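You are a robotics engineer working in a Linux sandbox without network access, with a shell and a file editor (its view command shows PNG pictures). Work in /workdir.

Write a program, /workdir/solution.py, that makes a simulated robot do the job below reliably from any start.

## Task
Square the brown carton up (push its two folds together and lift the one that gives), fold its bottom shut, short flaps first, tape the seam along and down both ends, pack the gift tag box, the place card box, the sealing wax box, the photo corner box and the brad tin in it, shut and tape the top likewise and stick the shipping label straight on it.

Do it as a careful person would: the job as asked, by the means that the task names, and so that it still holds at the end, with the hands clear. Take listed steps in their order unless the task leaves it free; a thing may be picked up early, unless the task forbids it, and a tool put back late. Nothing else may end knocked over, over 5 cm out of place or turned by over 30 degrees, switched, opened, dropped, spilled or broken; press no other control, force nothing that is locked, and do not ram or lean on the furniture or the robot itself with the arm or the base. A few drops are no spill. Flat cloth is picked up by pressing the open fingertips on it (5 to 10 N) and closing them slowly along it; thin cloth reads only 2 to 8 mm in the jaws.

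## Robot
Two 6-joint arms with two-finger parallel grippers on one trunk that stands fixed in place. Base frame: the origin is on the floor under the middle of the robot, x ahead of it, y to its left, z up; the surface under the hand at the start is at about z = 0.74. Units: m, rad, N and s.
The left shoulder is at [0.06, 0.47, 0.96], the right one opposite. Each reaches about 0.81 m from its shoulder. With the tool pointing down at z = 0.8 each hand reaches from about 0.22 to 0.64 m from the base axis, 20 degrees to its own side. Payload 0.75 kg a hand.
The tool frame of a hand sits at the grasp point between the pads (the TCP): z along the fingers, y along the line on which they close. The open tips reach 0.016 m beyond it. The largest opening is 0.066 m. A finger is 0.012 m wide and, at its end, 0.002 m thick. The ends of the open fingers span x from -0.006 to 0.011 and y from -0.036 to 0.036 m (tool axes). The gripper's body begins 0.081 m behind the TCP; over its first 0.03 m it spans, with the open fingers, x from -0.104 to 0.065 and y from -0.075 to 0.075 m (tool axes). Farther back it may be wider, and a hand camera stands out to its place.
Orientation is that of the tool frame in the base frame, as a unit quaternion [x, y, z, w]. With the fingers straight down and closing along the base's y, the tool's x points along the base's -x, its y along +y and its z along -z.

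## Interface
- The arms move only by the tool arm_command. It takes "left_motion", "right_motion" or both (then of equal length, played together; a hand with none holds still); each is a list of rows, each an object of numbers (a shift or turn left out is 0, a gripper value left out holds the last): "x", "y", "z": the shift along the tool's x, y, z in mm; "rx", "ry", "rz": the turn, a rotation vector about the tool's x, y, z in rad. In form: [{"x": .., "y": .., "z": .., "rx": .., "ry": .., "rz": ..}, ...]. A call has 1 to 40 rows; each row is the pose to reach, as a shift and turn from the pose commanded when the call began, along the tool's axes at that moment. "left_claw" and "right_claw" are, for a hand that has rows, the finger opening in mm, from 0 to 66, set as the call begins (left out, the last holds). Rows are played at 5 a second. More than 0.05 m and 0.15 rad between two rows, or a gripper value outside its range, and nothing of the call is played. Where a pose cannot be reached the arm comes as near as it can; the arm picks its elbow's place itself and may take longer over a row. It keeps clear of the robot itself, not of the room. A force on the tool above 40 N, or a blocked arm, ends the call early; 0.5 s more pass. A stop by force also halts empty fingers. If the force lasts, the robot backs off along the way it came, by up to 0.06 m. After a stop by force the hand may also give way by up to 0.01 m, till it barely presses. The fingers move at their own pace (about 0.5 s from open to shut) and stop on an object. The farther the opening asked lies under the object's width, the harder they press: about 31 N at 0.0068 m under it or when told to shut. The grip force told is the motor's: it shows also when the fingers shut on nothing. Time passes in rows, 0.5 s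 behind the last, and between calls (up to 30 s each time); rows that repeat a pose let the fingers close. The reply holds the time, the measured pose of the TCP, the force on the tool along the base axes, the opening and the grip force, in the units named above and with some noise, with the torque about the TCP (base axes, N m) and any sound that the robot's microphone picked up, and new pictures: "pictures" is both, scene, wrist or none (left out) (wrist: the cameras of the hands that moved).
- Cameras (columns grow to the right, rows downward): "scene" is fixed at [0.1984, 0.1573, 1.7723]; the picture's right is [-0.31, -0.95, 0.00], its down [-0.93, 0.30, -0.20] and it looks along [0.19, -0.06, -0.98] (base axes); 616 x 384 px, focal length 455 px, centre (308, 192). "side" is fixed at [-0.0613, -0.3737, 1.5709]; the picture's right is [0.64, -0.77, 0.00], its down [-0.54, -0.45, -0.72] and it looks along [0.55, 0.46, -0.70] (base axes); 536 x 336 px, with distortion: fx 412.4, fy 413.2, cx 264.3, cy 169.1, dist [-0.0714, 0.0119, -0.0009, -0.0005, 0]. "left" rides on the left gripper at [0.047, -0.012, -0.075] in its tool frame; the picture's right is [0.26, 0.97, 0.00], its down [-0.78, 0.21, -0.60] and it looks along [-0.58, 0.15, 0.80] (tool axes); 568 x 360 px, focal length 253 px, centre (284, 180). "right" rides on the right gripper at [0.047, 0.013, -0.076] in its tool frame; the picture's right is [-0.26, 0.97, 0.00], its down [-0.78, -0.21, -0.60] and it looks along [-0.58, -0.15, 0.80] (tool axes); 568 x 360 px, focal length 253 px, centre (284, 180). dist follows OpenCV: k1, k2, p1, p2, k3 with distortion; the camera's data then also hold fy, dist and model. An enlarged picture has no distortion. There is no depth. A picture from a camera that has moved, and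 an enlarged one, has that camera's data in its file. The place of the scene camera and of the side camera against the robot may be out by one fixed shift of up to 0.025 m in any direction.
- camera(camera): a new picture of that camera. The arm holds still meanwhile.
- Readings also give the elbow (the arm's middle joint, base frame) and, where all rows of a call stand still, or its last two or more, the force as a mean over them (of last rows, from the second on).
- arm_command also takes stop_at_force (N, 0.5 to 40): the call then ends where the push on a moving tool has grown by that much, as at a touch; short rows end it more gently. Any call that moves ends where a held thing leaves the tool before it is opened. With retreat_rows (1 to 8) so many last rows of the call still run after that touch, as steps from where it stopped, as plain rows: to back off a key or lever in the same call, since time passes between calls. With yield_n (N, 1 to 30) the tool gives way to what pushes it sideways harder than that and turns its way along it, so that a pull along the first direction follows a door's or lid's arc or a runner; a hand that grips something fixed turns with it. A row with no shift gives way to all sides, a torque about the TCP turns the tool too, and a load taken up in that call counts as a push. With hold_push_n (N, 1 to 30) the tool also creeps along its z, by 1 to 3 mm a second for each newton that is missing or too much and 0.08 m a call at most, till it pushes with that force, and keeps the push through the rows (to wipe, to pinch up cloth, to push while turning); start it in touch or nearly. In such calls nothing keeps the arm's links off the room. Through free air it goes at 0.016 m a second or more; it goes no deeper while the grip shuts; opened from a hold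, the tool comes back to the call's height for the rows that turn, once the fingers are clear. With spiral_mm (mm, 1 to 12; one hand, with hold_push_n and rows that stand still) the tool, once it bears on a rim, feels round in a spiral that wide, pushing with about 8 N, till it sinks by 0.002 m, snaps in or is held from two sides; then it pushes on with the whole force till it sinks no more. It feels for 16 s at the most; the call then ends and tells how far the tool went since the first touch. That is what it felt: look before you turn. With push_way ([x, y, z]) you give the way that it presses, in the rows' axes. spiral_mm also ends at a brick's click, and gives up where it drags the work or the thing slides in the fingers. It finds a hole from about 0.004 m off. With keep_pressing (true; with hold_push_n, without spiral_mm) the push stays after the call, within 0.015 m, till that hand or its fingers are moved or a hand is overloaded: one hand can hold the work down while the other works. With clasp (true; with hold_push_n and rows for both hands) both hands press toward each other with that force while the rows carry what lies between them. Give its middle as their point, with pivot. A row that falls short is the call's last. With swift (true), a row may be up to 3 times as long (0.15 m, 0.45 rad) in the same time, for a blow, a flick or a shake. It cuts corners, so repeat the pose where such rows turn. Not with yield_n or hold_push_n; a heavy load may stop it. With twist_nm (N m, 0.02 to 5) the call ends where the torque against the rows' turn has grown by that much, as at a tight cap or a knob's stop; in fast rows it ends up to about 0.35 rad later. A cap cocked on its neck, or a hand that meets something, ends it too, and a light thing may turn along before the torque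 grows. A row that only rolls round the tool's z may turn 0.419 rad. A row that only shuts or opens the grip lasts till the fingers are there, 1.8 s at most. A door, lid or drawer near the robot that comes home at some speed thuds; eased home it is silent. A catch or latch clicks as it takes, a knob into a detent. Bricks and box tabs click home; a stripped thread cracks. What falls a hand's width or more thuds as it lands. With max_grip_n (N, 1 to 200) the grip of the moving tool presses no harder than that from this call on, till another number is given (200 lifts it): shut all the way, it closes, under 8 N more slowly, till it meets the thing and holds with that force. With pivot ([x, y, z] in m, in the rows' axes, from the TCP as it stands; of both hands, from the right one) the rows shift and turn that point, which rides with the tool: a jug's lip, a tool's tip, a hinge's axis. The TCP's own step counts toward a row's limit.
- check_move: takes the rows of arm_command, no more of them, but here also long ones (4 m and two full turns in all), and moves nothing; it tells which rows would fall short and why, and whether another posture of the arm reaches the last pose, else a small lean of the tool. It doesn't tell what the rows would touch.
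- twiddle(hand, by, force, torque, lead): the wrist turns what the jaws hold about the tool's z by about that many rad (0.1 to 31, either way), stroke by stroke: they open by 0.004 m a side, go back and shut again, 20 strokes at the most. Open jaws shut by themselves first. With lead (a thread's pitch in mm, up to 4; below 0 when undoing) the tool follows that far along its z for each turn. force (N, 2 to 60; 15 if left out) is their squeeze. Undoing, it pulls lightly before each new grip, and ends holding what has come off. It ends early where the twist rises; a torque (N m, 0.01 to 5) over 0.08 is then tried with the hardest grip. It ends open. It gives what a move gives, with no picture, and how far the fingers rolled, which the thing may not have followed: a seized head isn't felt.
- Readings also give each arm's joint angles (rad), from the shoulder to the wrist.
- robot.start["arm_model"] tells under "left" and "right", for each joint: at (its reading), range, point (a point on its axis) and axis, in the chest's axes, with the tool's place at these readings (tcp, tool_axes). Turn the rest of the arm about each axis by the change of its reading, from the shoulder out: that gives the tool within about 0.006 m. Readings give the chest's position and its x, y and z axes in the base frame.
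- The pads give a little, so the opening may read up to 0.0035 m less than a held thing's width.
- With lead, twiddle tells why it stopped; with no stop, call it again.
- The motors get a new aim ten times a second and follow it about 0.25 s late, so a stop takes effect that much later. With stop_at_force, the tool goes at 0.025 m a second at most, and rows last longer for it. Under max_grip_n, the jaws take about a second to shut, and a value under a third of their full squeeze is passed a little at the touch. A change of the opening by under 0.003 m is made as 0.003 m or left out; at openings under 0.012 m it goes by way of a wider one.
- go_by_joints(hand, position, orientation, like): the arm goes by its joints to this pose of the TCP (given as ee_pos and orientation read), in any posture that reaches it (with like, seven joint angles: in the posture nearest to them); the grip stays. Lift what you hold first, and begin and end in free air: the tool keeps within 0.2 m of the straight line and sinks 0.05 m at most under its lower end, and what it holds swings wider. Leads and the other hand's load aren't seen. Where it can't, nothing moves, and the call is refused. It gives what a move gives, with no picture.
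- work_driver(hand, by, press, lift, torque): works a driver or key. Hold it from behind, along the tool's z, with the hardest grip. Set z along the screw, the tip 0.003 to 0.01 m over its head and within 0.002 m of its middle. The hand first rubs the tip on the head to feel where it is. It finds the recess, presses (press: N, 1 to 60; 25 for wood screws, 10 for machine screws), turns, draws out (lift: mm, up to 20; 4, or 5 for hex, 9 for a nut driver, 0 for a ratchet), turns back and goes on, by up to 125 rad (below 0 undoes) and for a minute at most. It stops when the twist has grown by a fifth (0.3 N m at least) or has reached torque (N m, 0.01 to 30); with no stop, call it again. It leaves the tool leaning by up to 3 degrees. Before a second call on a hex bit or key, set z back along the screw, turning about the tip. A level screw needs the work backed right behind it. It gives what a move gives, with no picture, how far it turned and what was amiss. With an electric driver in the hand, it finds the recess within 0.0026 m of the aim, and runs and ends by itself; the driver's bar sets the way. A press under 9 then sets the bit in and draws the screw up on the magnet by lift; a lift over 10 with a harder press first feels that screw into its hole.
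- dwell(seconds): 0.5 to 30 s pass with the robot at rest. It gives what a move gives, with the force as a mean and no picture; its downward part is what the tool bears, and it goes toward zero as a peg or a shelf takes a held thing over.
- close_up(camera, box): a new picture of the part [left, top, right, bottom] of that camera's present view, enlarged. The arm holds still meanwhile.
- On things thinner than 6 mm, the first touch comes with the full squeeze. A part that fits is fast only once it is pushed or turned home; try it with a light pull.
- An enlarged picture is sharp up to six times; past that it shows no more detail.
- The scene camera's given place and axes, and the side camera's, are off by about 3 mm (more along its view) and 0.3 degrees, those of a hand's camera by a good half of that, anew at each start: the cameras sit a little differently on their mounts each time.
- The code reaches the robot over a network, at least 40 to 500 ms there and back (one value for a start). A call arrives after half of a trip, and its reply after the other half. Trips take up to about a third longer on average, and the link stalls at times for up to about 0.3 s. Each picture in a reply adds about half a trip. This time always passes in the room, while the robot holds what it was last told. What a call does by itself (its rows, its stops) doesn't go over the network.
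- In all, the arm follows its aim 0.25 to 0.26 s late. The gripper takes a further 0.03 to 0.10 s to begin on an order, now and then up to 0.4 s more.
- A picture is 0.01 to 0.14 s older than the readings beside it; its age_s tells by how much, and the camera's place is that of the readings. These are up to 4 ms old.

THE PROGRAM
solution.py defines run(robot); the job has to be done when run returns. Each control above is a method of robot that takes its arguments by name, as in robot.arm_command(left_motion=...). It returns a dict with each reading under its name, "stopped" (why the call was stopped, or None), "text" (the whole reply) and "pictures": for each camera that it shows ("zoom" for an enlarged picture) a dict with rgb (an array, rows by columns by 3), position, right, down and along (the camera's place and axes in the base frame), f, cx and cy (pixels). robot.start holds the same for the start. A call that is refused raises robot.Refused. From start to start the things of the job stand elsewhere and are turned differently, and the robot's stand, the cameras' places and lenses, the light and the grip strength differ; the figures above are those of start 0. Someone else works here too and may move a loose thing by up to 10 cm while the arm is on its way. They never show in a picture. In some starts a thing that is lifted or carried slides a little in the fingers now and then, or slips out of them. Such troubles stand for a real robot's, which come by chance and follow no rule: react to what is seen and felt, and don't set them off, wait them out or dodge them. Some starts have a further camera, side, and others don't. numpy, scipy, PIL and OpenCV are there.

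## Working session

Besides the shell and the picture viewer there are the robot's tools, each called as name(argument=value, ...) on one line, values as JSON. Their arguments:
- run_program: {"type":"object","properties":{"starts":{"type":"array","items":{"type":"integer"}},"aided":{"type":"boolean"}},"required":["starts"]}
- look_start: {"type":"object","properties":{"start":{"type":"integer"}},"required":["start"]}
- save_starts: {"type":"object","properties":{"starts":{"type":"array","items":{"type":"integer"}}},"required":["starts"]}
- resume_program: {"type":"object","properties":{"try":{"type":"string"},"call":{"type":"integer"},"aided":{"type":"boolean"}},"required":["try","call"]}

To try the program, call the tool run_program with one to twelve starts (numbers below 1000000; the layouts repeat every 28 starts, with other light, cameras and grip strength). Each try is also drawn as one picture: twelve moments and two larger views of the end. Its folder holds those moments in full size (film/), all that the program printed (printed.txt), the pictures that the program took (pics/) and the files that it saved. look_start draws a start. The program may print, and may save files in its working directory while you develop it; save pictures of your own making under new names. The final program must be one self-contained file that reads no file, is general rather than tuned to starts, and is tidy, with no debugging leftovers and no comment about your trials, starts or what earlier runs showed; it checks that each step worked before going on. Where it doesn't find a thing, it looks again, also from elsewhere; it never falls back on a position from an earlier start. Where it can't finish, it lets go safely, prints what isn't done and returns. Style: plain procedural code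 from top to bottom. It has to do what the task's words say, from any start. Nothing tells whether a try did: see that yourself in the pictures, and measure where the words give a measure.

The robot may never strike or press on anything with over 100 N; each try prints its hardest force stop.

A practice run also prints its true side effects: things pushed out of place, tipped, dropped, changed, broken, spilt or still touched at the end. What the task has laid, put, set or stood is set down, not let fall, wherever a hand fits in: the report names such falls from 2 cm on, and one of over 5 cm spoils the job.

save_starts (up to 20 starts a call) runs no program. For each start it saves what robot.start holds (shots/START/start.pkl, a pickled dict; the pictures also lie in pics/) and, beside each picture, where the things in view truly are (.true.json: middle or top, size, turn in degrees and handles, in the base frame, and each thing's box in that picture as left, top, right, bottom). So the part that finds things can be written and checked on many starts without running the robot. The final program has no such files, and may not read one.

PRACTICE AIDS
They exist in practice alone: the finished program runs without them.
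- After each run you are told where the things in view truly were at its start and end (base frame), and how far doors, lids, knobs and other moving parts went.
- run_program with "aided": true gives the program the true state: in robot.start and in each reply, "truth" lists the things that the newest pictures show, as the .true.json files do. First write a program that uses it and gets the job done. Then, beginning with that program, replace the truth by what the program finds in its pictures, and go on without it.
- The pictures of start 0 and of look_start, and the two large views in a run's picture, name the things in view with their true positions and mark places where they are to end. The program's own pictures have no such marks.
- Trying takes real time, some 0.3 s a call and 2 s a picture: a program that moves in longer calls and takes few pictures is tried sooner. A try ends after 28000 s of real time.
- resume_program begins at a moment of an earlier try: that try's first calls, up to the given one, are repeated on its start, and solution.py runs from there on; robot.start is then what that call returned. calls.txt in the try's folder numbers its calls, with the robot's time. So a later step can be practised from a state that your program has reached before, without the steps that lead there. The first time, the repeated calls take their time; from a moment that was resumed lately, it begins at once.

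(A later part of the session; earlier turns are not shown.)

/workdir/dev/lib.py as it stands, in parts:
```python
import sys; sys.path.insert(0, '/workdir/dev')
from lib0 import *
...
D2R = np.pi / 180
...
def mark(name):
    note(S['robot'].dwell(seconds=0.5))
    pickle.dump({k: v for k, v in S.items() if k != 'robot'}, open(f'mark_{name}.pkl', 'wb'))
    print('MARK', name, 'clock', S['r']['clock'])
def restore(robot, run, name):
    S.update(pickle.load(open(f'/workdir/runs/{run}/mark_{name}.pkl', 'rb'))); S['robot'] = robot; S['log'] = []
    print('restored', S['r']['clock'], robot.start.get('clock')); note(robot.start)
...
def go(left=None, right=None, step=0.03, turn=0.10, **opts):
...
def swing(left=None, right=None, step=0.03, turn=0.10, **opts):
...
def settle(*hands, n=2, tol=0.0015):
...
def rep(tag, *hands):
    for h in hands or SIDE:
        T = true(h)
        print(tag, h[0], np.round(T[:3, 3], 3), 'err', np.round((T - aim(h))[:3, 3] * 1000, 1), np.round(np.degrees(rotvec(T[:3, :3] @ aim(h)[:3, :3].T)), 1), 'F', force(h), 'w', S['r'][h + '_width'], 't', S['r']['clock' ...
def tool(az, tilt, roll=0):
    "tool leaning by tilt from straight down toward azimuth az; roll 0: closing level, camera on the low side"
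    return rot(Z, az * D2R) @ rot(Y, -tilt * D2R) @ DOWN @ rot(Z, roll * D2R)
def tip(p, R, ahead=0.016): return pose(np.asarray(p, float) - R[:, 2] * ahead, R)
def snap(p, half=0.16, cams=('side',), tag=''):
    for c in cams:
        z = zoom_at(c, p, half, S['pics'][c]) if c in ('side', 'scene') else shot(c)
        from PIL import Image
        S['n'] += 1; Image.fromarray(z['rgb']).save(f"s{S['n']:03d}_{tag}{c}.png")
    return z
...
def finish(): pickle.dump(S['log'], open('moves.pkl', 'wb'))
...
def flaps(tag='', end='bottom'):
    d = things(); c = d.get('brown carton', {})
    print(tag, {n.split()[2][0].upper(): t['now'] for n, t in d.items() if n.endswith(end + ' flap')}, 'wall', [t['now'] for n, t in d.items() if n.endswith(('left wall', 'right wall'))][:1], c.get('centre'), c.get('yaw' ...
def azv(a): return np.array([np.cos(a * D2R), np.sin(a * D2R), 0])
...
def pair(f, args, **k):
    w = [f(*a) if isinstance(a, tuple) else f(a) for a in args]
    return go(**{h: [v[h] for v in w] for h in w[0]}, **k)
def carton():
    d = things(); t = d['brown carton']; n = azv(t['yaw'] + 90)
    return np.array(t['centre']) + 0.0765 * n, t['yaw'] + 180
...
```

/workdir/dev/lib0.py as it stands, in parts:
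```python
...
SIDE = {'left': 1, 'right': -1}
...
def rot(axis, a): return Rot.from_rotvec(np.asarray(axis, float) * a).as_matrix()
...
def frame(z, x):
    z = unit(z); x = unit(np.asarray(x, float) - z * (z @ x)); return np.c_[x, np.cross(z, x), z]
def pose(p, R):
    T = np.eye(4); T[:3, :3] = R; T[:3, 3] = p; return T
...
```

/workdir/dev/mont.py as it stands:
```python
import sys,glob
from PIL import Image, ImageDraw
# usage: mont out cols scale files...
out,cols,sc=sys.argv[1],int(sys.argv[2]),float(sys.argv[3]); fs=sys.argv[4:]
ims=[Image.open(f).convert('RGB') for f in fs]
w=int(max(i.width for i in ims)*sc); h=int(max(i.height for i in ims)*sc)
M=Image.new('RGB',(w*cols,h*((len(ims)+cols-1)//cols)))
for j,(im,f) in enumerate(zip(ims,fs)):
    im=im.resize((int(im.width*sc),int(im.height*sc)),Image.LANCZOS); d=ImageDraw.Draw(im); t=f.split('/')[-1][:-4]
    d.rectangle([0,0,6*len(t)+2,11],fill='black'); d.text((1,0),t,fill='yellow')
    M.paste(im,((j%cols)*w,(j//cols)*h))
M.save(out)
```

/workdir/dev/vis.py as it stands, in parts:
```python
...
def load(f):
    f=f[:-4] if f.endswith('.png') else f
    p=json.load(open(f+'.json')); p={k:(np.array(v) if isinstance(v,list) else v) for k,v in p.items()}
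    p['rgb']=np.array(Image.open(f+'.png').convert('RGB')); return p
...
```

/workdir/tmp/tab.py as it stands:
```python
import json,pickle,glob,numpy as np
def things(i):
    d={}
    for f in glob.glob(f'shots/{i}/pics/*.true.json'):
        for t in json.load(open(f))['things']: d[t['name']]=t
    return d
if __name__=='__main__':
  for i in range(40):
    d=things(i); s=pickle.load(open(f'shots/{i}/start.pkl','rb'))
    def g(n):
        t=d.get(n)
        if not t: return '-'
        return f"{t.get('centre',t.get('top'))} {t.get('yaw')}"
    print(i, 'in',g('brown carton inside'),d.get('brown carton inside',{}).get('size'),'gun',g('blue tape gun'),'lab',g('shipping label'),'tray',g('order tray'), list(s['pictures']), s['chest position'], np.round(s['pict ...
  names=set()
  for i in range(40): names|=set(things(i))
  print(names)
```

View /workdir/tmp/m.png

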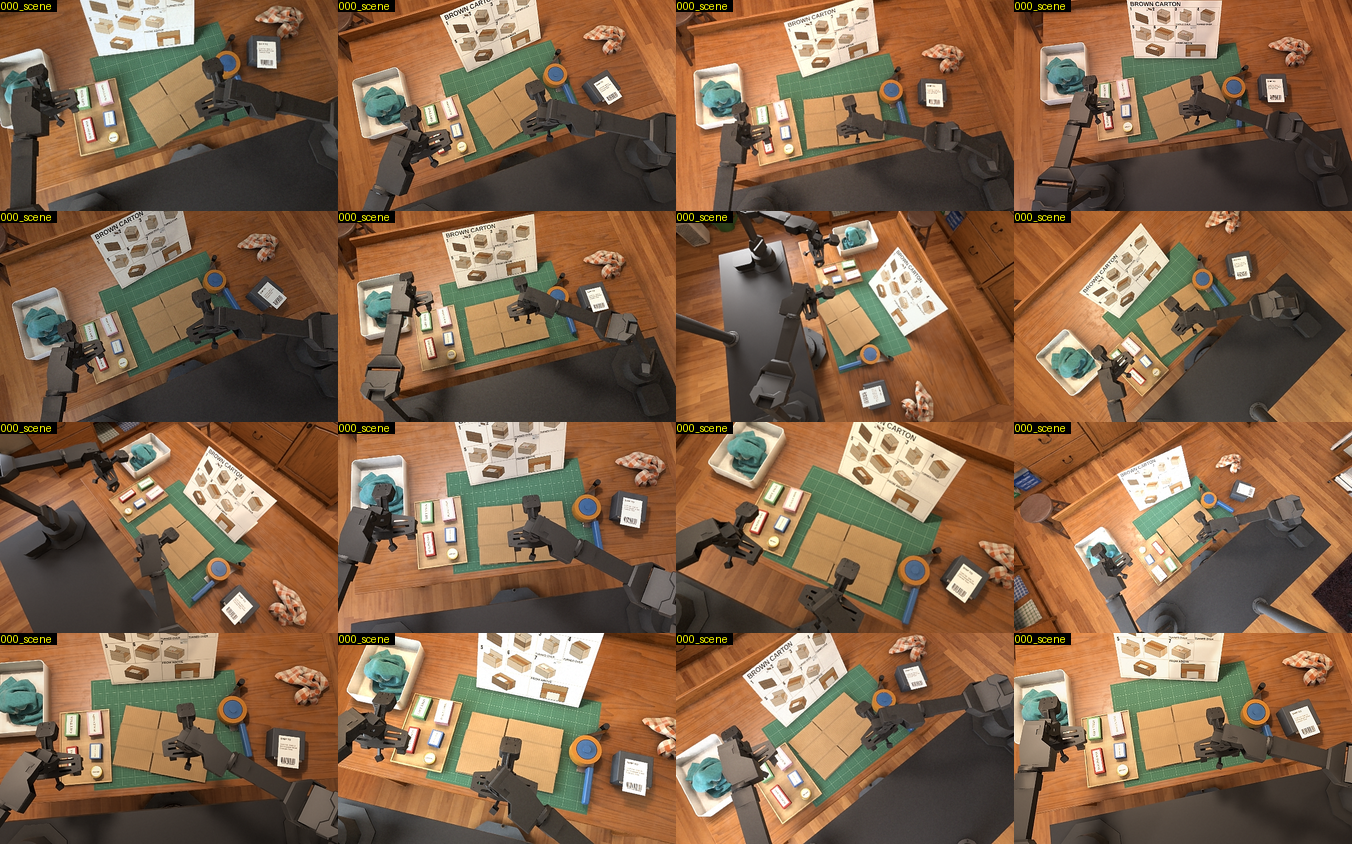

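```bash
cd /workdir; cat > tmp/tab2.py <<'EOF'
import sys; sys.path.insert(0,'tmp')
from tab import *
for i in range(30):
    d=things(i); s=pickle.load(open(f'shots/{i}/start.pkl','rb'))
    def g(n):
        t=d.get(n)
        if not t: return '      -       '
        c=t.get('centre',t.get('top')); return '%3d %4d %4d'%(c[0]*1000,c[1]*1000,t.get('yaw',0))
    sc=s['pictures']['scene']
    print('%2d'%i,'| in',g('brown carton inside'),'| gun',g('blue tape gun'),'| lab',g('shipping label'),'| tray',g('order tray'),'| sheet',g('carton leaflet'),'| cam',np.round(sc['position'],2),int(sc['f']),'S' if 'side' in s['pictures'] else '', s['chest position'][2])
print([ (n,t.get('size')) for i in range(40) for n,t in things(i).items() if n in('carton leaflet','label feeder')][:3])
EOF
python tmp/tab2.py
```

```text
 0 | in 349   89  -76 | gun 456 -211   -1 | lab 472 -360 -111 | tray 449  372  -94 | sheet       -        | cam [0.2  0.16 1.77] 454 S 0.9599
 1 | in 377   23  -77 | gun       -        | lab 352 -470  -78 | tray 434  286  -89 | sheet       -        | cam [0.22 0.06 1.77] 399 S 0.9601
 2 | in 371  145  -96 | gun       -        | lab 409 -375 -106 | tray       -        | sheet       -        | cam [0.01 0.16 2.08] 527 S 0.96
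 3 | in 343  118  -77 | gun       -        | lab 397 -362  -98 | tray 436  390  -89 | sheet       -        | cam [0.   0.13 2.09] 527 S 0.9599
 4 | in 406   57  -87 | gun       -        | lab 345 -457  -67 | tray 435  345  -90 | sheet       -        | cam [0.21 0.11 1.79] 399 S 0.96
 5 | in 388   90  -90 | gun 446 -265    0 | lab 414 -425  -90 | tray 435  345  -90 | sheet       -        | cam [-0.02  0.11  2.08] 527 S 0.9598
 6 | in 387    5  -76 | gun       -        | lab 439 -502  -94 | tray 493  280  -90 | sheet       -        | cam [ 0.34 -0.37  1.77] 308 S 0.96
 7 | in 381   52 -101 | gun       -        | lab 360 -463 -125 | tray 390  286  -90 | sheet       -        | cam [0.32 0.01 2.15] 467 S 0.96
 8 | in 438  190  -90 | gun 496 -164    0 | lab 464 -325  -90 | tray 485  445  -90 | sheet       -        | cam [ 0.2  -0.18  1.73] 356 S 0.9599
 9 | in 408   27  -93 | gun       -        | lab 456 -488 -110 | tray 493  290  -89 | sheet       -        | cam [0.23 0.03 1.79] 463 S 0.9598
10 | in 452  114  -87 | gun       -        | lab 566 -380 -105 | tray 527  379  -87 | sheet       -        | cam [ 0.27 -0.04  1.79] 489 S 0.96
11 | in 388   90  -90 | gun       -        | lab 369 -461  -60 | tray       -        | sheet       -        | cam [0.26 0.21 1.8 ] 279 S 0.9599
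12 | in 403   99 -105 | gun       -        | lab 341 -435 -102 | tray 434  327  -90 | sheet       -        | cam [0.24 0.01 1.79] 483 S 0.9601
13 | in 438   90  -90 | gun       -        | lab 464 -425  -90 | tray 485  345  -90 | sheet       -        | cam [ 0.19 -0.04  1.77] 508 S 0.96
14 | in 424  157  -83 | gun 418 -193   -6 | lab 448 -367 -113 | tray 435  395  -90 | sheet       -        | cam [0.16 0.27 1.74] 410 S 0.9598
15 | in 394  148  -90 | gun 413 -232    2 | lab 365 -387  -82 | tray 432  388  -91 | sheet       -        | cam [0.16 0.14 1.79] 477 S 0.9599
16 | in 431  160 -109 | gun 408 -209    6 | lab 396 -366  -87 | tray 431  389  -88 | sheet       -        | cam [0.22 0.04 1.78] 527 S 0.96
17 | in 451   74 -121 | gun 520 -252   15 | lab 474 -436  -90 | tray 482  334  -88 | sheet       -        | cam [ 0.57 -0.    1.8 ] 389 S 0.96
18 | in 380   85 -113 | gun       -        | lab 390 -417 -109 | tray 430  331   88 | sheet       -        | cam [0.18 0.1  1.77] 361 S 0.9603
19 | in 453  -33  -82 | gun       -        | lab 486 -547  -97 | tray 535  245  -90 | sheet       -        | cam [0.32 0.07 1.8 ] 459 S 0.9599
20 | in 438   51 -101 | gun 487 -289   -2 | lab 511 -458  -91 | tray       -        | sheet       -        | cam [0.2  0.16 1.97] 521 S 0.96
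21 | in 394  172  -69 | gun 519 -157    3 | lab 509 -352  -73 | tray 471  432  -87 | sheet       -        | cam [0.18 0.1  1.78] 464 S 0.96
22 | in 387   94  -93 | gun 415 -242    0 | lab 399 -458  -75 | tray 435  345  -90 | sheet       -        | cam [ 0.11 -0.17  2.14] 527 S 0.9602
23 | in 364   79  -82 | gun       -        | lab 357 -417  -86 | tray 435  345  -90 | sheet       -        | cam [0.17 0.04 1.78] 485 S 0.9599
24 | in 422  115  -91 | gun       -        | lab 437 -438  -72 | tray 480  343  -90 | sheet       -        | cam [ 0.25 -0.09  1.79] 485 S 0.96
25 | in 417  -29  -81 | gun       -        | lab 525 -532 -116 | tray 485  245  -90 | sheet       -        | cam [ 0.31 -0.42  1.76] 332 S 0.96
26 | in 362  122  -71 | gun 414 -199  -12 | lab 483 -405  -55 | tray 443  390  -91 | sheet       -        | cam [0.19 0.09 1.82] 451 S 0.96
27 | in 434   26  -91 | gun       -        | lab 493 -509  -73 | tray 482  288  -93 | sheet       -        | cam [ 0.62 -0.04  1.83] 437 S 0.9599
28 | in 349   89  -76 | gun       -        | lab 472 -360 -111 | tray 449  372  -94 | sheet       -        | cam [0.25 0.14 1.79] 434 S 0.96
29 | in 377   23  -77 | gun       -        | lab 352 -470  -78 | tray       -        | sheet       -        | cam [0.04 0.13 2.08] 527 S 0.9598
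[]
```

```bash
cd /workdir; for r in 021 023 032 036; do echo == $r; tail -n +3 runs/${r}_start5/solution.py | cut -c1-260; done; grep -v TEXT runs/032_start5/printed.txt | cut -c1-200 | tail -n 6
```

```text
== 021
def run(robot):
    restore(robot, '017_start5', '60')
    c = [0.43, 0.05, 0.82]
    RL = tool(-90, 32, -90); RR = tool(90, 32, 90)
    x = 0.415
    def yB(a): return np.interp(a, [60, 85], [0.0, -0.05])
    def C(a, dz=0.006): return np.array([x, yB(a) - 0.15 * np.cos(a * D2R), 0.7435 + 0.15 * np.sin(a * D2R) - dz])
    def look(tag):
        snap(c, 0.2); d = things(); print(tag, d['brown carton']['centre'], d['brown carton']['yaw'], [t['now'] for n, t in d.items() if n.endswith('left wall') or n.endswith('right wall')][:1], np.round((true('right') - aim('right'))[:3, 3] * 1000), S['r']['c
    aa = range(65, 96, 5)
    go(left=[tip([x - 0.01, yB(a) + 0.218, 0.742], RL) for a in aa], right=[tip(C(a), RR) for a in aa], step=0.01); look('95')
    go(left=[tip([x, 0.195, 0.76], RL), tip([x, 0.25, 0.85], RL), tip([x, 0.4, 0.9], RL)], step=0.02); d = look('left away')
    mark('95')
    a0 = 100
    for top in (120, 135, 150, 165):
        go(right=[tip(C(a, np.interp(a, [100, 130], [0.006, 0])), tool(90, np.interp(a, [100, 150], [32, 45]), 90)) for a in range(a0, top + 1, 5)], step=0.01); d = look(f'at {top}')
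        a0 = top + 5
        if top < 150: continue
        go(right=[tip(C(a, 0), tool(90, np.interp(a, [100, 150], [32, 45]), 90)) for a in range(top, 95, -5)] + [tip(C(95, -0.03), RR)], step=0.01); d = look(f'rel {top}')
        break
    mark('sq')
    finish()
== 023
def run(robot):
    restore(robot, '021_start5', 'sq')
    c0 = np.array([0.445, 0.063, 0.8185]); cam = [0.43, 0.05, 0.86]
    def both(c, t, gap, up=0):
        return {h: clasp_pose(h, c + up * Z, Y, rot(Y, t * D2R) @ X, 35, gap, (0.035, 0)) for h in SIDE}
    go(right=pose([0.35, -0.2, 1.0], aim('right')[:3, :3]), left=pose([0.35, 0.35, 1.0], aim('left')[:3, :3]))
    swing(**both(c0, 0, 0.04, 0.12), left_claw=46, right_claw=46)
    go(**both(c0, 0, 0.015))
    go(**both(c0, 0, -0.007), step=0.005); mark('clasp')
    c1 = np.array([0.43, 0.02, 0.91]); c2 = np.array([0.43, 0.02, 0.74 + 0.124])
    w = [both(c0 + 0.04 * Z, 0, -0.007)] + [both(c0 + 0.04 * Z + (c1 - c0 - 0.04 * Z) * min(1, t / 30), t, -0.007) for t in range(15, 91, 15)]
    for v in w[:5]:
        go(**v, step=0.01); rep('t'); snap(cam, 0.2); print(things()['brown carton']['centre'], things()['brown carton']['tilt'])
    finish()
== 032
def run(robot):
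    restore(robot, '023_start5', 'clasp')
    c0 = np.array([0.453, 0.063, 0.8185]); cam = [0.43, 0.05, 0.88]
    def both(c, t, gap=-0.008, phi=10):
        return {h: clasp_pose(h, c - 0.007 * X * (gap < 0), Y, rot(Y, t * D2R) @ X, phi, gap, (0.035, 0)) for h in SIDE}
    def look(t):
        snap(cam, 0.2); d = things()['brown carton']; print(t, d['centre'], d['tilt'], d['yaw'], *[np.round((true(h) - aim(h))[:3, 3] * 1000) for h in SIDE]); return d
    c1 = np.array([0.43, 0.02, 0.90]); c2 = np.array([0.42, 0.02, 0.74 + 0.124])
    go(**both(c0, 0, 0.012, 35), step=0.005); go(**both(c0, 0, 0.012)); go(**both(c0, 0), step=0.005)
    w = [both(c0 + 0.04 * Z, 0)] + [both(c0 + 0.04 * Z + (c1 - c0 - 0.04 * Z) * min(1, t / 30), t) for t in range(5, 91, 5)]
    go(**{h: [v[h] for v in w] for h in SIDE}, step=0.015); look('turned')
    go(**both(c2, 90), step=0.008); look('down'); hinges()
    go(**both(c2, 90, 0.03), step=0.008); go(**both(c2 + 0.1 * Z, 90, 0.1)); snap(cam, 0.25); hinges()
    mark('stand')
    finish()
== 036
def run(robot):
    restore(robot, '032_start5', 'stand')
    c = np.array([0.424, 0.022, 0.911]); cam = [0.43, 0.02, 0.92]
    def ends(y, z, w=0.066, th=90, c=c):
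        a = azv(th); n = azv(th - 90)
        return {h: tip(c + s * a * (y + w / 2) + 0.02 * n + Z * z, tool(th - 90, 10, 0)) for h, s in SIDE.items()}
    swing(**ends(0.16, 0.10), left_claw=66, right_claw=66)
    go(**ends(0.135, 0.045)); snap(cam, 0.17); flaps('start')
    pair(ends, [(0.11 - 0.042 * np.sin(b * D2R) + 0.008 * np.cos(b * D2R), 0.042 * np.cos(b * D2R) + 0.004) for b in range(0, 131, 10)], step=0.008); snap(cam, 0.17); flaps('130')
    go(**ends(0.108 - 0.033, -0.025)); settle('left', 'right')
    claw(left=14, right=14); snap(cam, 0.17); flaps('14'); rep('')
    claw(left=8, right=8); snap(cam, 0.17); flaps('8'); rep('')
    claw(right=66); go(right=shift(aim('right'), Z * 0.12)); swing(right=pose([0.33, -0.3, 1.05], DOWN)); snap(cam, 0.17); flaps('rel')
    go(left=[ends(0.108 - 0.033, -0.024, th=t)['left'] for t in range(90, 136, 5)], step=0.01, turn=0.05); snap(cam, 0.2); flaps('yawed')
    claw(left=66); go(left=shift(aim('left'), Z * 0.12)); snap(cam, 0.2); flaps('rel')
    mark('yawed')
    c, th = carton(); c[2] = 0.913; n = azv(th - 90); print(c, th)
    def both(b, r=0.058, t=0.004, tilt=48):
        b *= D2R
        return {h: tip(c + s * n * (0.075 - r * np.sin(b) + t * np.cos(b)) + Z * (r * np.cos(b) + t * np.sin(b)), tool(th - 60 + 90 * (1 + s), tilt, 0)) for h, s in SIDE.items()}
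    swing(**{h: shift(T, Z * 0.07) for h, T in both(0, t=0.035).items()}, left_claw=0, right_claw=0)
    go(**both(0, t=0.035)); snap(cam, 0.2); flaps('start')
    pair(both, range(0, 46, 5), step=0.008); snap(cam, 0.2); flaps('45')
    pair(both, range(45, 91, 5), step=0.008); snap(cam, 0.2); flaps('90'); rep('')
    pair(both, range(90, 99, 4), step=0.008); snap(cam, 0.2); flaps('98'); rep('')
    pair(both, range(90, 19, -10), step=0.01); snap(cam, 0.2); flaps('rel')
    go(**{h: shift(aim(h), Z * 0.05 + SIDE[h] * Y * 0.04) for h in SIDE})
    swing(left=pose([0.35, 0.3, 1.05], DOWN), right=pose([0.33, -0.3, 1.0], DOWN))
    snap([0.45, -0.25, 0.77], 0.15)
    print(things().get('blue tape gun'))
    mark('long')
    finish()
restored 83.5 83.5
turned [0.361, 0.02, 0.901] 89 -90.0 [ 5.  9. -4.] [ 7. -9. -4.]
down [0.351, 0.022, 0.866] 89 -90.0 [ 6.  9. -3.] [ 7. -9. -3.]
HINGES  {'c': ([0.351, 0.022, 0.866], -90.0, 89), 'rightW': 89.0, 'leftW': 89.0, 'LT': -0.0, 'RT': -0.0, 'RB': -0.0, 'LB': -0.0, 'backW': 91.0, 'BT': 0.0}
HINGES  {'c': ([0.347, 0.022, 0.864], -90.0, 90), 'RB': -0.0, 'LB': -0.0, 'rightW': 89.0, 'leftW': 89.0, 'RT': -0.0, 'LT': -0.0, 'BB': 0.0}
MARK stand clock 102.2
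```

```bash
cd /workdir; cat > solution.py <<'EOF'
import sys; sys.path.insert(0, '/workdir/dev')
from lib import *
def run(robot):
    restore(robot, '032_start5', 'stand')
    c = np.array([0.424, 0.022, 0.911]); cam = [0.43, 0.02, 0.93]; th = 90; a = azv(th); n = azv(th - 90)
    def ends(l, w, z, rho=45, tau=50):
        out = {}
        for h, s in SIDE.items():
            t, r = tau * D2R, rho * D2R
            up = Z * np.sin(t) - s * a * np.cos(t); y = n * np.cos(r) + up * np.sin(r)
            out[h] = tip(c + s * l * a + (0.075 - w) * n + z * Z + 0.033 * y, frame(-s * a * np.sin(t) - Z * np.cos(t), n * np.sin(r) - up * np.cos(r)))
        return out
    def arc(b, r=0.045, w=0.036, rho=45): return ends(0.11 - r * np.sin(b * D2R) + 0.006 * np.cos(b * D2R), w, r * np.cos(b * D2R) + 0.006 * np.sin(b * D2R), rho)
    def look(t): snap(cam, 0.15); flaps(t)
    swing(**ends(0.16, 0.036, 0.10), left_claw=66, right_claw=66)
    go(**ends(0.135, 0.036, 0.045)); look('start')
    pair(arc, range(0, 106, 7), step=0.008); look('105'); rep('')
    mark('short')
    for w, rho, z in ((0.05, 45, -0.005), (0.065, 42, -0.005), (0.08, 33, -0.005), (0.1, 15, -0.002), (0.115, 0, 0.004)):
        go(**ends(0.065, w, z, rho), step=0.008); look(w)
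    go(**ends(0.1, 0.09, 0.07, 0)); go(**ends(0.16, 0.09, 0.1, 0)); look('rel')
    mark('far')
    finish()
EOF
```

```text
(no output)
```

resume_program(try="032_start5", call=53, aided=true)

```text
start 5: the program ran to its end; ended at 136 s after 21 calls; force stops 0; side effects: none; picture: runs/057_start5/film.png
truly, at the start (base frame, m): brown carton middle [0.43, 0.09, 0.742], turned -90.0 degrees; gift tag box middle [0.52, 0.39, 0.759], turned -93.0 degrees; brown carton inside top [0.388, 0.09, 0.818], turned -90.0 degrees; place card box middle [0.52, 0.3, 0.76], turned -87.0 degrees; sealing wax box middle [0.385, 0.39, 0.757], turned -87.0 degrees; photo corner box middle [0.41, 0.3, 0.758], turned -93.0 degrees; brad tin middle [0.33, 0.3, 0.756], turned -90.0 degrees; shipping label middle [0.414, -0.425, 0.815], turned -90.0 degrees; brown carton back bottom flap middle [0.344, -0.06, 0.751], turned to 0.0 degrees (shut 90.0, open 0.0); brown carton back wall middle [0.43, -0.06, 0.751], turned to 178.0 degrees (shut 90.0, open 0.0); order tray middle [0.435, 0.345, 0.745], turned -90.0 degrees; brown carton front bottom flap middle [0.344, 0.09, 0.742], turned to 0.0 degrees (shut 90.0, open 0.0); brown carton back top flap middle [0.517, -0.06, 0.751], turned to 0.0 degrees (shut 90.0, open 0.0); brown carton left bottom flap middle [0.348, 0.125, 0.748], turned to 0.0 degrees (shut 90.0, open 0.0); brown carton left wall middle [0.43, 0.125, 0.748], turned to 2.0 degrees (shut 90.0, open 0.0); blue tape gun middle [0.446, -0.265, 0.769], turned 0.0 degrees
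truly, at the end (base frame, m): brown carton middle [0.304, 0.027, 0.864], turned -90.0 degrees; gift tag box middle [0.52, 0.39, 0.759], turned -93.0 degrees; brown carton inside top [0.381, 0.027, 0.906], turned -90.0 degrees; place card box middle [0.52, 0.3, 0.76], turned -87.0 degrees; sealing wax box middle [0.385, 0.39, 0.757], turned -87.0 degrees; photo corner box middle [0.41, 0.3, 0.758], turned -93.0 degrees; brad tin middle [0.33, 0.3, 0.756], turned -90.0 degrees; shipping label middle [0.414, -0.425, 0.815], turned -90.0 degrees; brown carton left bottom flap middle [0.38, 0.106, 0.931], turned to 54.2 degrees (shut 90.0, open 0.0); brown carton right bottom flap middle [0.382, -0.056, 0.93], turned to 54.7 degrees (shut 90.0, open 0.0); brown carton right wall middle [0.381, -0.087, 0.864], turned to 88.1 degrees (shut 90.0, open 0.0); brown carton left wall middle [0.381, 0.137, 0.864], turned to 88.1 degrees (shut 90.0, open 0.0); brown carton back bottom flap middle [0.457, 0.023, 0.95], turned to 1.5 degrees (shut 90.0, open 0.0); brown carton front bottom flap middle [0.304, 0.027, 0.95], turned to 0.3 degrees (shut 90.0, open 0.0); brown carton back wall middle [0.458, 0.023, 0.864], turned to 91.9 degrees (shut 90.0, open 0.0); brown carton right top flap middle [0.381, -0.087, 0.782], turned to -0.0 degrees (shut 90.0, open 0.0)
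truly, parts that move: brown carton back bottom flap turns from 90 (shut) to 0 (open) degrees: 0 at the start, 0 to 2.2 on the way, 1.5 at the end; brown carton back wall turns from 90 (shut) to 0 (open) degrees: 178 at the start, 45 to 178 on the way, 91.9 at the end; brown carton front bottom flap turns from 90 (shut) to 0 (open) degrees: 0 at the start, 0 to 0.3 on the way, 0.3 at the end; brown carton back top flap turns from 90 (shut) to 0 (open) degrees: 0 at the start, -3.1 to 0 on the way, -1.4 at the end; brown carton left bottom flap turns from 90 (shut) to 0 (open) degrees: 0 at the start, 0 to 99.8 on the way, 54.2 at the end; brown carton left wall turns from 90 (shut) to 0 (open) degrees: 2 at the start, 2 to 135 on the way, 88.1 at the end; brown carton left top flap turns from 90 (shut) to 0 (open) degrees: 0 at the start, 0 to 0 on the way, -0 at the end; brown carton front top flap turns from 90 (shut) to 0 (open) degrees: 0 at the start, 0 to 0.6 on the way, 0.6 at the end
restored 102.2 102.2
start {'R': -0.0, 'L': -0.0, 'B': 0.0, 'F': 0.3} wall [89.0] [0.347, 0.022, 0.864] -90.0 90 114.9
105 {'B': 0.0, 'R': 98.3, 'L': 99.2, 'F': 0.3} wall [88.8] [0.345, 0.023, 0.864] -89.0 90 119.9
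 l [0.489 0.085 0.938] err [3.1 0.8 4.5] [-0.5 -0.5  0.7] F [1.4 1.3 7. ] w 0.0656 t 119.9
 r [ 0.488 -0.041  0.938] err [ 2.  -0.7  5.1] [ 0.5 -0.7 -0.2] F [3.2 0.1 7.9] w 0.0653 t 119.9
MARK short clock 121.6
0.05 {'B': 0.0, 'R': 97.4, 'L': 92.8, 'F': 0.3} wall [89.4] [0.333, 0.024, 0.864] -90.0 90 122.9
0.065 {'B': 0.0, 'L': 92.7, 'R': 97.2, 'F': 0.3} wall [89.5] [0.32, 0.025, 0.864] -91.0 90 124.6
0.08 {'L': 94.0, 'B': 0.5, 'R': 96.8, 'F': 0.3} wall [90.3] [0.32, 0.026, 0.864] -92.0 90 126.4
0.1 {'L': 90.2, 'R': 94.3, 'B': 2.2, 'F': 0.3} wall [89.8] [0.315, 0.026, 0.864] -91.0 90 128.6
0.115 {'R': 85.9, 'L': 84.5, 'B': 1.5, 'F': 0.3} wall [88.3] [0.303, 0.027, 0.864] -90.0 90 130.7
rel {'L': 54.2, 'R': 54.7, 'B': 1.5, 'F': 0.3} wall [88.1] [0.304, 0.027, 0.864] -90.0 90 134.1
MARK far clock 135.9
```

```bash
cd /workdir; python dev/mont.py tmp/m.png 4 0.62 $(ls runs/057_start5/s0*.png | tail -n 8)
```

```text
(no output)
```

View /workdir/tmp/m.png

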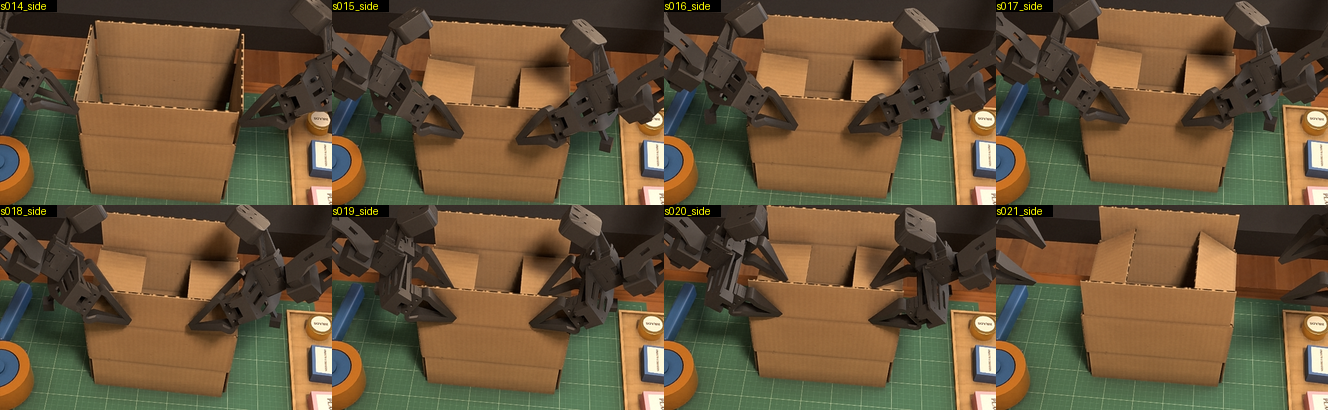

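```bash
cd /workdir; cat > solution.py <<'EOF'
import sys; sys.path.insert(0, '/workdir/dev')
from lib import *
def run(robot):
    restore(robot, '032_start5', 'stand')
    c = np.array([0.424, 0.022, 0.911]); cam = [0.43, 0.02, 0.93]; th = 90; a = azv(th); n = azv(th - 90)
    def ends(l, z, g=0, op=0.066, back=0, w=0.052, tau=46):
        out = {}
        for h, s in SIDE.items():
            R = rot(a, -g * D2R) @ tool(th + 90 * (1 + s), tau, 0); y = rot(a, -g * D2R) @ n
            out[h] = tip(c + s * l * a + (0.075 - w) * n + z * Z + op / 2 * y - back * R[:, 2], R)
        return out
    def arc(b, r=0.04): return ends(0.11 - r * np.sin(b * D2R) + 0.006 * np.cos(b * D2R), r * np.cos(b * D2R) + 0.005 * np.sin(b * D2R))
    def look(t): snap(cam, 0.15); flaps(t)
    print(rot(a, -0.7) @ n)
    swing(**ends(0.16, 0.10), left_claw=66, right_claw=66)
    go(**ends(0.135, 0.04))
    pair(arc, range(0, 106, 7), step=0.008); look('105'); rep('')
    mark('short')
    pair(ends, [(0.07, -0.006, g) for g in range(0, 21, 5)], step=0.008); look('g20')
    pair(ends, [(0.07, -0.006, g) for g in range(20, 41, 5)], step=0.008); look('g40'); rep('')
    for op in (52, 38, 26):
        go(**ends(0.07, -0.006, 40, op / 1000), step=0.008, left_claw=op, right_claw=op); look(op)
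    go(**ends(0.07, -0.006, 40, 0.026, 0.04), step=0.008); look('back')
    go(**ends(0.07, 0.02, 40, 0.026, 0.11), step=0.015); look('rel')
    mark('far')
    finish()
EOF
```

```text
(no output)
```

resume_program(try="032_start5", call=53, aided=true)

```text
start 5: the program ran to its end; ended at 139 s after 21 calls; force stops 0; side effects: none; picture: runs/058_start5/film.png
truly, at the start (base frame, m): brown carton middle [0.43, 0.09, 0.742], turned -90.0 degrees; gift tag box middle [0.52, 0.39, 0.759], turned -93.0 degrees; brown carton inside top [0.388, 0.09, 0.818], turned -90.0 degrees; place card box middle [0.52, 0.3, 0.76], turned -87.0 degrees; sealing wax box middle [0.385, 0.39, 0.757], turned -87.0 degrees; photo corner box middle [0.41, 0.3, 0.758], turned -93.0 degrees; brad tin middle [0.33, 0.3, 0.756], turned -90.0 degrees; shipping label middle [0.414, -0.425, 0.815], turned -90.0 degrees; brown carton back bottom flap middle [0.344, -0.06, 0.751], turned to 0.0 degrees (shut 90.0, open 0.0); brown carton back wall middle [0.43, -0.06, 0.751], turned to 178.0 degrees (shut 90.0, open 0.0); order tray middle [0.435, 0.345, 0.745], turned -90.0 degrees; brown carton front bottom flap middle [0.344, 0.09, 0.742], turned to 0.0 degrees (shut 90.0, open 0.0); brown carton back top flap middle [0.517, -0.06, 0.751], turned to 0.0 degrees (shut 90.0, open 0.0); brown carton left bottom flap middle [0.348, 0.125, 0.748], turned to 0.0 degrees (shut 90.0, open 0.0); brown carton left wall middle [0.43, 0.125, 0.748], turned to 2.0 degrees (shut 90.0, open 0.0); blue tape gun middle [0.446, -0.265, 0.769], turned 0.0 degrees
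truly, at the end (base frame, m): brown carton middle [0.301, 0.021, 0.864], turned -103.0 degrees; gift tag box middle [0.52, 0.39, 0.759], turned -93.0 degrees; brown carton inside top [0.376, 0.004, 0.906], turned -103.0 degrees; place card box middle [0.52, 0.3, 0.76], turned -87.0 degrees; sealing wax box middle [0.385, 0.39, 0.757], turned -87.0 degrees; photo corner box middle [0.41, 0.3, 0.758], turned -93.0 degrees; brad tin middle [0.33, 0.3, 0.756], turned -90.0 degrees; shipping label middle [0.414, -0.425, 0.815], turned -90.0 degrees; brown carton right bottom flap middle [0.359, -0.074, 0.927], turned to 60.1 degrees (shut 90.0, open 0.0); brown carton left bottom flap middle [0.394, 0.082, 0.931], turned to 54.0 degrees (shut 90.0, open 0.0); brown carton back bottom flap middle [0.448, -0.015, 0.95], turned to 3.8 degrees (shut 90.0, open 0.0); brown carton right wall middle [0.351, -0.106, 0.864], turned to 89.1 degrees (shut 90.0, open 0.0); brown carton left wall middle [0.401, 0.112, 0.864], turned to 89.1 degrees (shut 90.0, open 0.0); brown carton back wall middle [0.451, -0.015, 0.864], turned to 90.9 degrees (shut 90.0, open 0.0); brown carton front bottom flap middle [0.302, 0.021, 0.95], turned to 0.3 degrees (shut 90.0, open 0.0); brown carton right top flap middle [0.351, -0.106, 0.782], turned to -0.0 degrees (shut 90.0, open 0.0)
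truly, parts that move: brown carton back bottom flap turns from 90 (shut) to 0 (open) degrees: 0 at the start, 0 to 16.6 on the way, 3.8 at the end; brown carton back wall turns from 90 (shut) to 0 (open) degrees: 178 at the start, 90.3 to 178 on the way, 90.9 at the end; brown carton front bottom flap turns from 90 (shut) to 0 (open) degrees: 0 at the start, 0 to 0.3 on the way, 0.3 at the end; brown carton back top flap turns from 90 (shut) to 0 (open) degrees: 0 at the start, 0 to 0 on the way, 0 at the end; brown carton left bottom flap turns from 90 (shut) to 0 (open) degrees: 0 at the start, 0 to 97.9 on the way, 54 at the end; brown carton left wall turns from 90 (shut) to 0 (open) degrees: 2 at the start, 2 to 89.7 on the way, 89.1 at the end; brown carton right bottom flap turns from 90 (shut) to 0 (open) degrees: -0 at the start, -0 to 100.6 on the way, 60.1 at the end; brown carton right wall turns from 90 (shut) to 0 (open) degrees: 89 at the start, 88.9 to 89.7 on the way, 89.1 at the end
restored 102.2 102.2
[0.7648 0.     0.6442]
105 {'R': 97.7, 'L': 97.0, 'B': 0.0} wall [88.9] [0.346, 0.023, 0.864] -89.0 90 118.2
 l [0.481 0.101 0.922] err [ 1.1 -1.9  5.4] [-0.5 -0.1  0.6] F [ 3.  -1.4  8. ] w 0.0659 t 118.2
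 r [ 0.48  -0.057  0.922] err [-0.2  1.9  5.6] [ 0.6  0.1 -0.6] F [2.2 1.7 8. ] w 0.0659 t 118.2
MARK short clock 120.1
g20 {'R': 100.5, 'L': 95.5, 'B': 0.8, 'F': 0.3} wall [88.9] [0.346, 0.023, 0.864] -89.0 90 121.8
g40 {'L': 95.0, 'R': 97.7, 'B': 12.2, 'F': 0.3} wall [89.4] [0.344, 0.023, 0.864] -90.0 90 124.2
 l [0.466 0.101 0.943] err [ 0.6 -2.1  8. ] [-0.5 -0.4  0.1] F [ 9.4 -6.  -0.2] w 0.0659 t 124.2
 r [ 0.467 -0.059  0.94 ] err [1.5 0.8 5.7] [ 0.4 -0.1 -0.1] F [11.6  7.9 -1.9] w 0.0659 t 124.2
52 {'L': 87.1, 'R': 87.0, 'B': 12.1, 'F': 0.3} wall [89.7] [0.33, 0.025, 0.864] -91.0 90 127.0
38 {'L': 79.7, 'R': 83.1, 'B': 16.6, 'F': 0.3} wall [89.7] [0.325, 0.024, 0.864] -91.0 90 129.1
26 {'L': 77.0, 'R': 80.9, 'B': 15.0, 'F': 0.3} wall [89.4] [0.312, 0.025, 0.864] -91.0 90 131.2
STOPPED stopped in row 5 (left hand): the held thing left the tool; the commanded pose is now the measured one
back {'L': 72.9, 'R': 78.5, 'B': 11.0} wall [89.4] [0.296, 0.024, 0.864] -93.0 89 134.0
rel {'R': 60.1, 'L': 54.0, 'B': 3.8, 'F': 0.3} wall [89.1] [0.301, 0.021, 0.864] -103.0 90 136.8
MARK far clock 138.6
```

```bash
cd /workdir; python dev/mont.py tmp/m.png 4 0.62 $(ls runs/058_start5/s0*.png | tail -n 8)
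```

```text
(no output)
```

View /workdir/tmp/m.png

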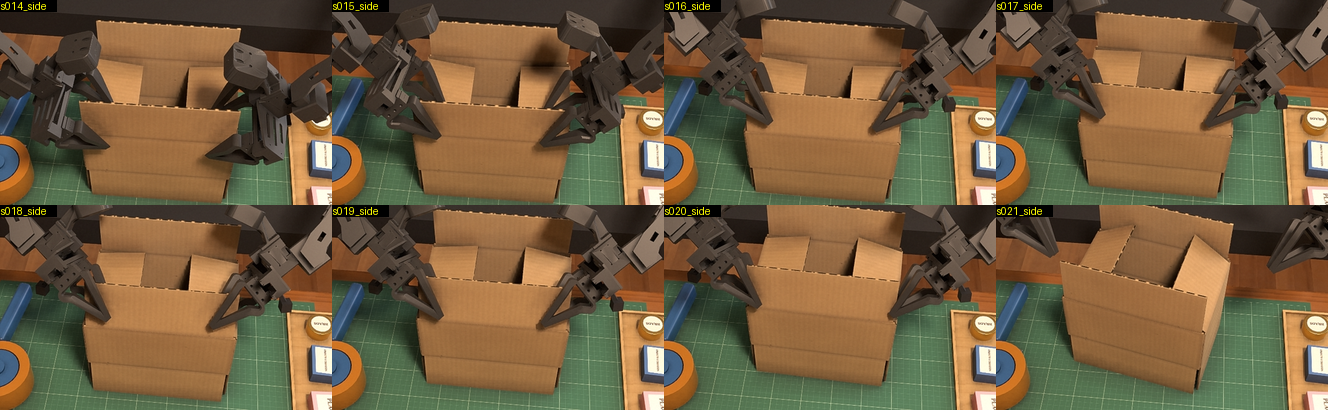

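```bash
cd /workdir; cat > solution.py <<'EOF'
import sys; sys.path.insert(0, '/workdir/dev')
from lib import *
def run(robot):
    restore(robot, '032_start5', 'stand')
    c = np.array([0.424, 0.022, 0.911]); cam = [0.43, 0.02, 0.92]
    def ends(y, z, w=0.066, th=90, c=c):
        a = azv(th); n = azv(th - 90)
        return {h: tip(c + s * a * (y + w / 2) + 0.02 * n + Z * z, tool(th - 90, 10, 0)) for h, s in SIDE.items()}
    def look(t): snap(cam, 0.17); flaps(t)
    arc = lambda b: ends(0.11 - 0.042 * np.sin(b * D2R) + 0.008 * np.cos(b * D2R), 0.042 * np.cos(b * D2R) + 0.004)
    swing(**ends(0.16, 0.10), left_claw=66, right_claw=66)
    go(**ends(0.135, 0.045))
    pair(arc, range(0, 141, 10), step=0.012); look('in')
    pair(arc, range(130, 49, -20), step=0.012); look('out')
    for i in range(4):
        pair(arc, range(60, 141, 10), step=0.012); pair(arc, range(130, 49, -20), step=0.012)
    look('4 cycles')
    pair(arc, range(60, 141, 10), step=0.012); look('in'); robot.dwell(seconds=30); look('held')
    pair(arc, range(130, 49, -20), step=0.012); look('out'); robot.dwell(seconds=20); look('later')
    finish()
EOF
```

```text
(no output)
```

resume_program(try="032_start5", call=53, aided=true)

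```text
start 5: the program ran to its end; ended at 198 s after 23 calls; force stops 0; side effects: none; picture: runs/059_start5/film.png
truly, at the start (base frame, m): brown carton middle [0.43, 0.09, 0.742], turned -90.0 degrees; gift tag box middle [0.52, 0.39, 0.759], turned -93.0 degrees; brown carton inside top [0.388, 0.09, 0.818], turned -90.0 degrees; place card box middle [0.52, 0.3, 0.76], turned -87.0 degrees; sealing wax box middle [0.385, 0.39, 0.757], turned -87.0 degrees; photo corner box middle [0.41, 0.3, 0.758], turned -93.0 degrees; brad tin middle [0.33, 0.3, 0.756], turned -90.0 degrees; shipping label middle [0.414, -0.425, 0.815], turned -90.0 degrees; brown carton back bottom flap middle [0.344, -0.06, 0.751], turned to 0.0 degrees (shut 90.0, open 0.0); brown carton back wall middle [0.43, -0.06, 0.751], turned to 178.0 degrees (shut 90.0, open 0.0); order tray middle [0.435, 0.345, 0.745], turned -90.0 degrees; brown carton front bottom flap middle [0.344, 0.09, 0.742], turned to 0.0 degrees (shut 90.0, open 0.0); brown carton back top flap middle [0.517, -0.06, 0.751], turned to 0.0 degrees (shut 90.0, open 0.0); brown carton left bottom flap middle [0.348, 0.125, 0.748], turned to 0.0 degrees (shut 90.0, open 0.0); brown carton left wall middle [0.43, 0.125, 0.748], turned to 2.0 degrees (shut 90.0, open 0.0); blue tape gun middle [0.446, -0.265, 0.769], turned 0.0 degrees
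truly, at the end (base frame, m): brown carton middle [0.348, 0.028, 0.864], turned -90.0 degrees; gift tag box middle [0.52, 0.39, 0.759], turned -93.0 degrees; brown carton inside top [0.425, 0.027, 0.906], turned -90.0 degrees; place card box middle [0.52, 0.3, 0.76], turned -87.0 degrees; sealing wax box middle [0.385, 0.39, 0.757], turned -87.0 degrees; photo corner box middle [0.41, 0.3, 0.758], turned -93.0 degrees; brad tin middle [0.33, 0.3, 0.756], turned -90.0 degrees; shipping label middle [0.414, -0.425, 0.815], turned -90.0 degrees; brown carton right bottom flap middle [0.426, -0.052, 0.92], turned to 72.5 degrees (shut 90.0, open 0.0); brown carton left bottom flap middle [0.424, 0.099, 0.917], turned to 76.3 degrees (shut 90.0, open 0.0); brown carton right wall middle [0.424, -0.088, 0.864], turned to 87.4 degrees (shut 90.0, open 0.0); brown carton left wall middle [0.426, 0.136, 0.864], turned to 87.4 degrees (shut 90.0, open 0.0); brown carton back bottom flap middle [0.502, 0.02, 0.95], turned to 0.0 degrees (shut 90.0, open 0.0); brown carton front bottom flap middle [0.348, 0.028, 0.95], turned to 0.1 degrees (shut 90.0, open 0.0); brown carton back wall middle [0.502, 0.02, 0.864], turned to 92.6 degrees (shut 90.0, open 0.0); brown carton right top flap middle [0.424, -0.088, 0.782], turned to -0.0 degrees (shut 90.0, open 0.0)
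truly, parts that move: brown carton back bottom flap turns from 90 (shut) to 0 (open) degrees: 0 at the start, 0 to 0 on the way, 0 at the end; brown carton back wall turns from 90 (shut) to 0 (open) degrees: 178 at the start, 91 to 178 on the way, 92.6 at the end; brown carton front bottom flap turns from 90 (shut) to 0 (open) degrees: 0 at the start, 0 to 0.3 on the way, 0.1 at the end; brown carton back top flap turns from 90 (shut) to 0 (open) degrees: 0 at the start, 0 to 0 on the way, 0 at the end; brown carton left bottom flap turns from 90 (shut) to 0 (open) degrees: 0 at the start, 0 to 129.8 on the way, 76.3 at the end; brown carton left wall turns from 90 (shut) to 0 (open) degrees: 2 at the start, 2 to 89 on the way, 87.4 at the end; brown carton right bottom flap turns from 90 (shut) to 0 (open) degrees: -0 at the start, -0 to 124.4 on the way, 72.5 at the end; brown carton right wall turns from 90 (shut) to 0 (open) degrees: 89 at the start, 87.1 to 89 on the way, 87.4 at the end
restored 102.2 102.2
in {'L': 126.5, 'R': 122.1, 'B': 0.0} wall [88.3] [0.348, 0.026, 0.864] -90.0 90 114.4
out {'R': 65.2, 'L': 66.3, 'B': 0.0, 'F': 0.3} wall [88.0] [0.348, 0.026, 0.864] -90.0 90 117.5
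4 cycles {'R': 72.0, 'L': 74.2, 'B': 0.0, 'F': 0.2} wall [87.4] [0.347, 0.027, 0.864] -90.0 90 138.8
in {'R': 122.4, 'L': 127.8, 'B': 0.0} wall [87.4] [0.347, 0.027, 0.864] -90.0 90 141.9
held {'L': 125.9, 'R': 116.3, 'B': 0.0} wall [87.4] [0.347, 0.027, 0.864] -90.0 90 141.9
out {'R': 72.5, 'L': 76.3, 'B': 0.0, 'F': 0.1} wall [87.4] [0.348, 0.028, 0.864] -90.0 90 176.3
later {'R': 72.5, 'L': 76.3, 'B': 0.0, 'F': 0.1} wall [87.4] [0.348, 0.028, 0.864] -90.0 90 176.3
```

```bash
cd /workdir
cat > solution.py <<'EOF'
import sys; sys.path.insert(0, '/workdir/dev')
from lib import *
def run(robot):
    restore(robot, '032_start5', 'stand')
    c = np.array([0.424, 0.022, 0.911]); cam = [0.43, 0.02, 0.93]
    def ends(y, z, w=0.066, th=90, c=c):
        a = azv(th); n = azv(th - 90)
        return {h: tip(c + s * a * (y + w / 2) + 0.02 * n + Z * z, tool(th - 90, 10, 0)) for h, s in SIDE.items()}
    def look(t): snap(cam, 0.15); flaps(t)
    arc = lambda b: ends(0.11 - 0.042 * np.sin(b * D2R) + 0.008 * np.cos(b * D2R), 0.042 * np.cos(b * D2R) + 0.004)
    swing(**ends(0.16, 0.10), left_claw=66, right_claw=66)
    go(**ends(0.135, 0.045))
    pair(arc, range(0, 141, 10), step=0.012); pair(arc, range(130, 49, -20), step=0.012); go(**ends(0.13, 0.12))
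    swing(right=pose([0.4, -0.25, 1.05], tool(90, 30, 0)))
    look('out'); c = carton()[0] * [1, 1, 0] + [0, 0, 0.911]
    mark('set')
    for tilt, x in ((0, 0.0), (30, 0.02)):
        H = lambda z: tip(c + x * X + z * Z, tool(0, tilt, 0))
        go(left=H(0.1)); go(left=H(0.03)); settle('left')
        for z in (0.005, -0.005, -0.015, -0.025):
            go(left=H(z), step=0.005); look((tilt, z)); rep('', 'left')
        go(left=H(0.1)); c = carton()[0] * [1, 1, 0] + [0, 0, 0.911]
    finish()
EOF
```

```text
(no output)
```

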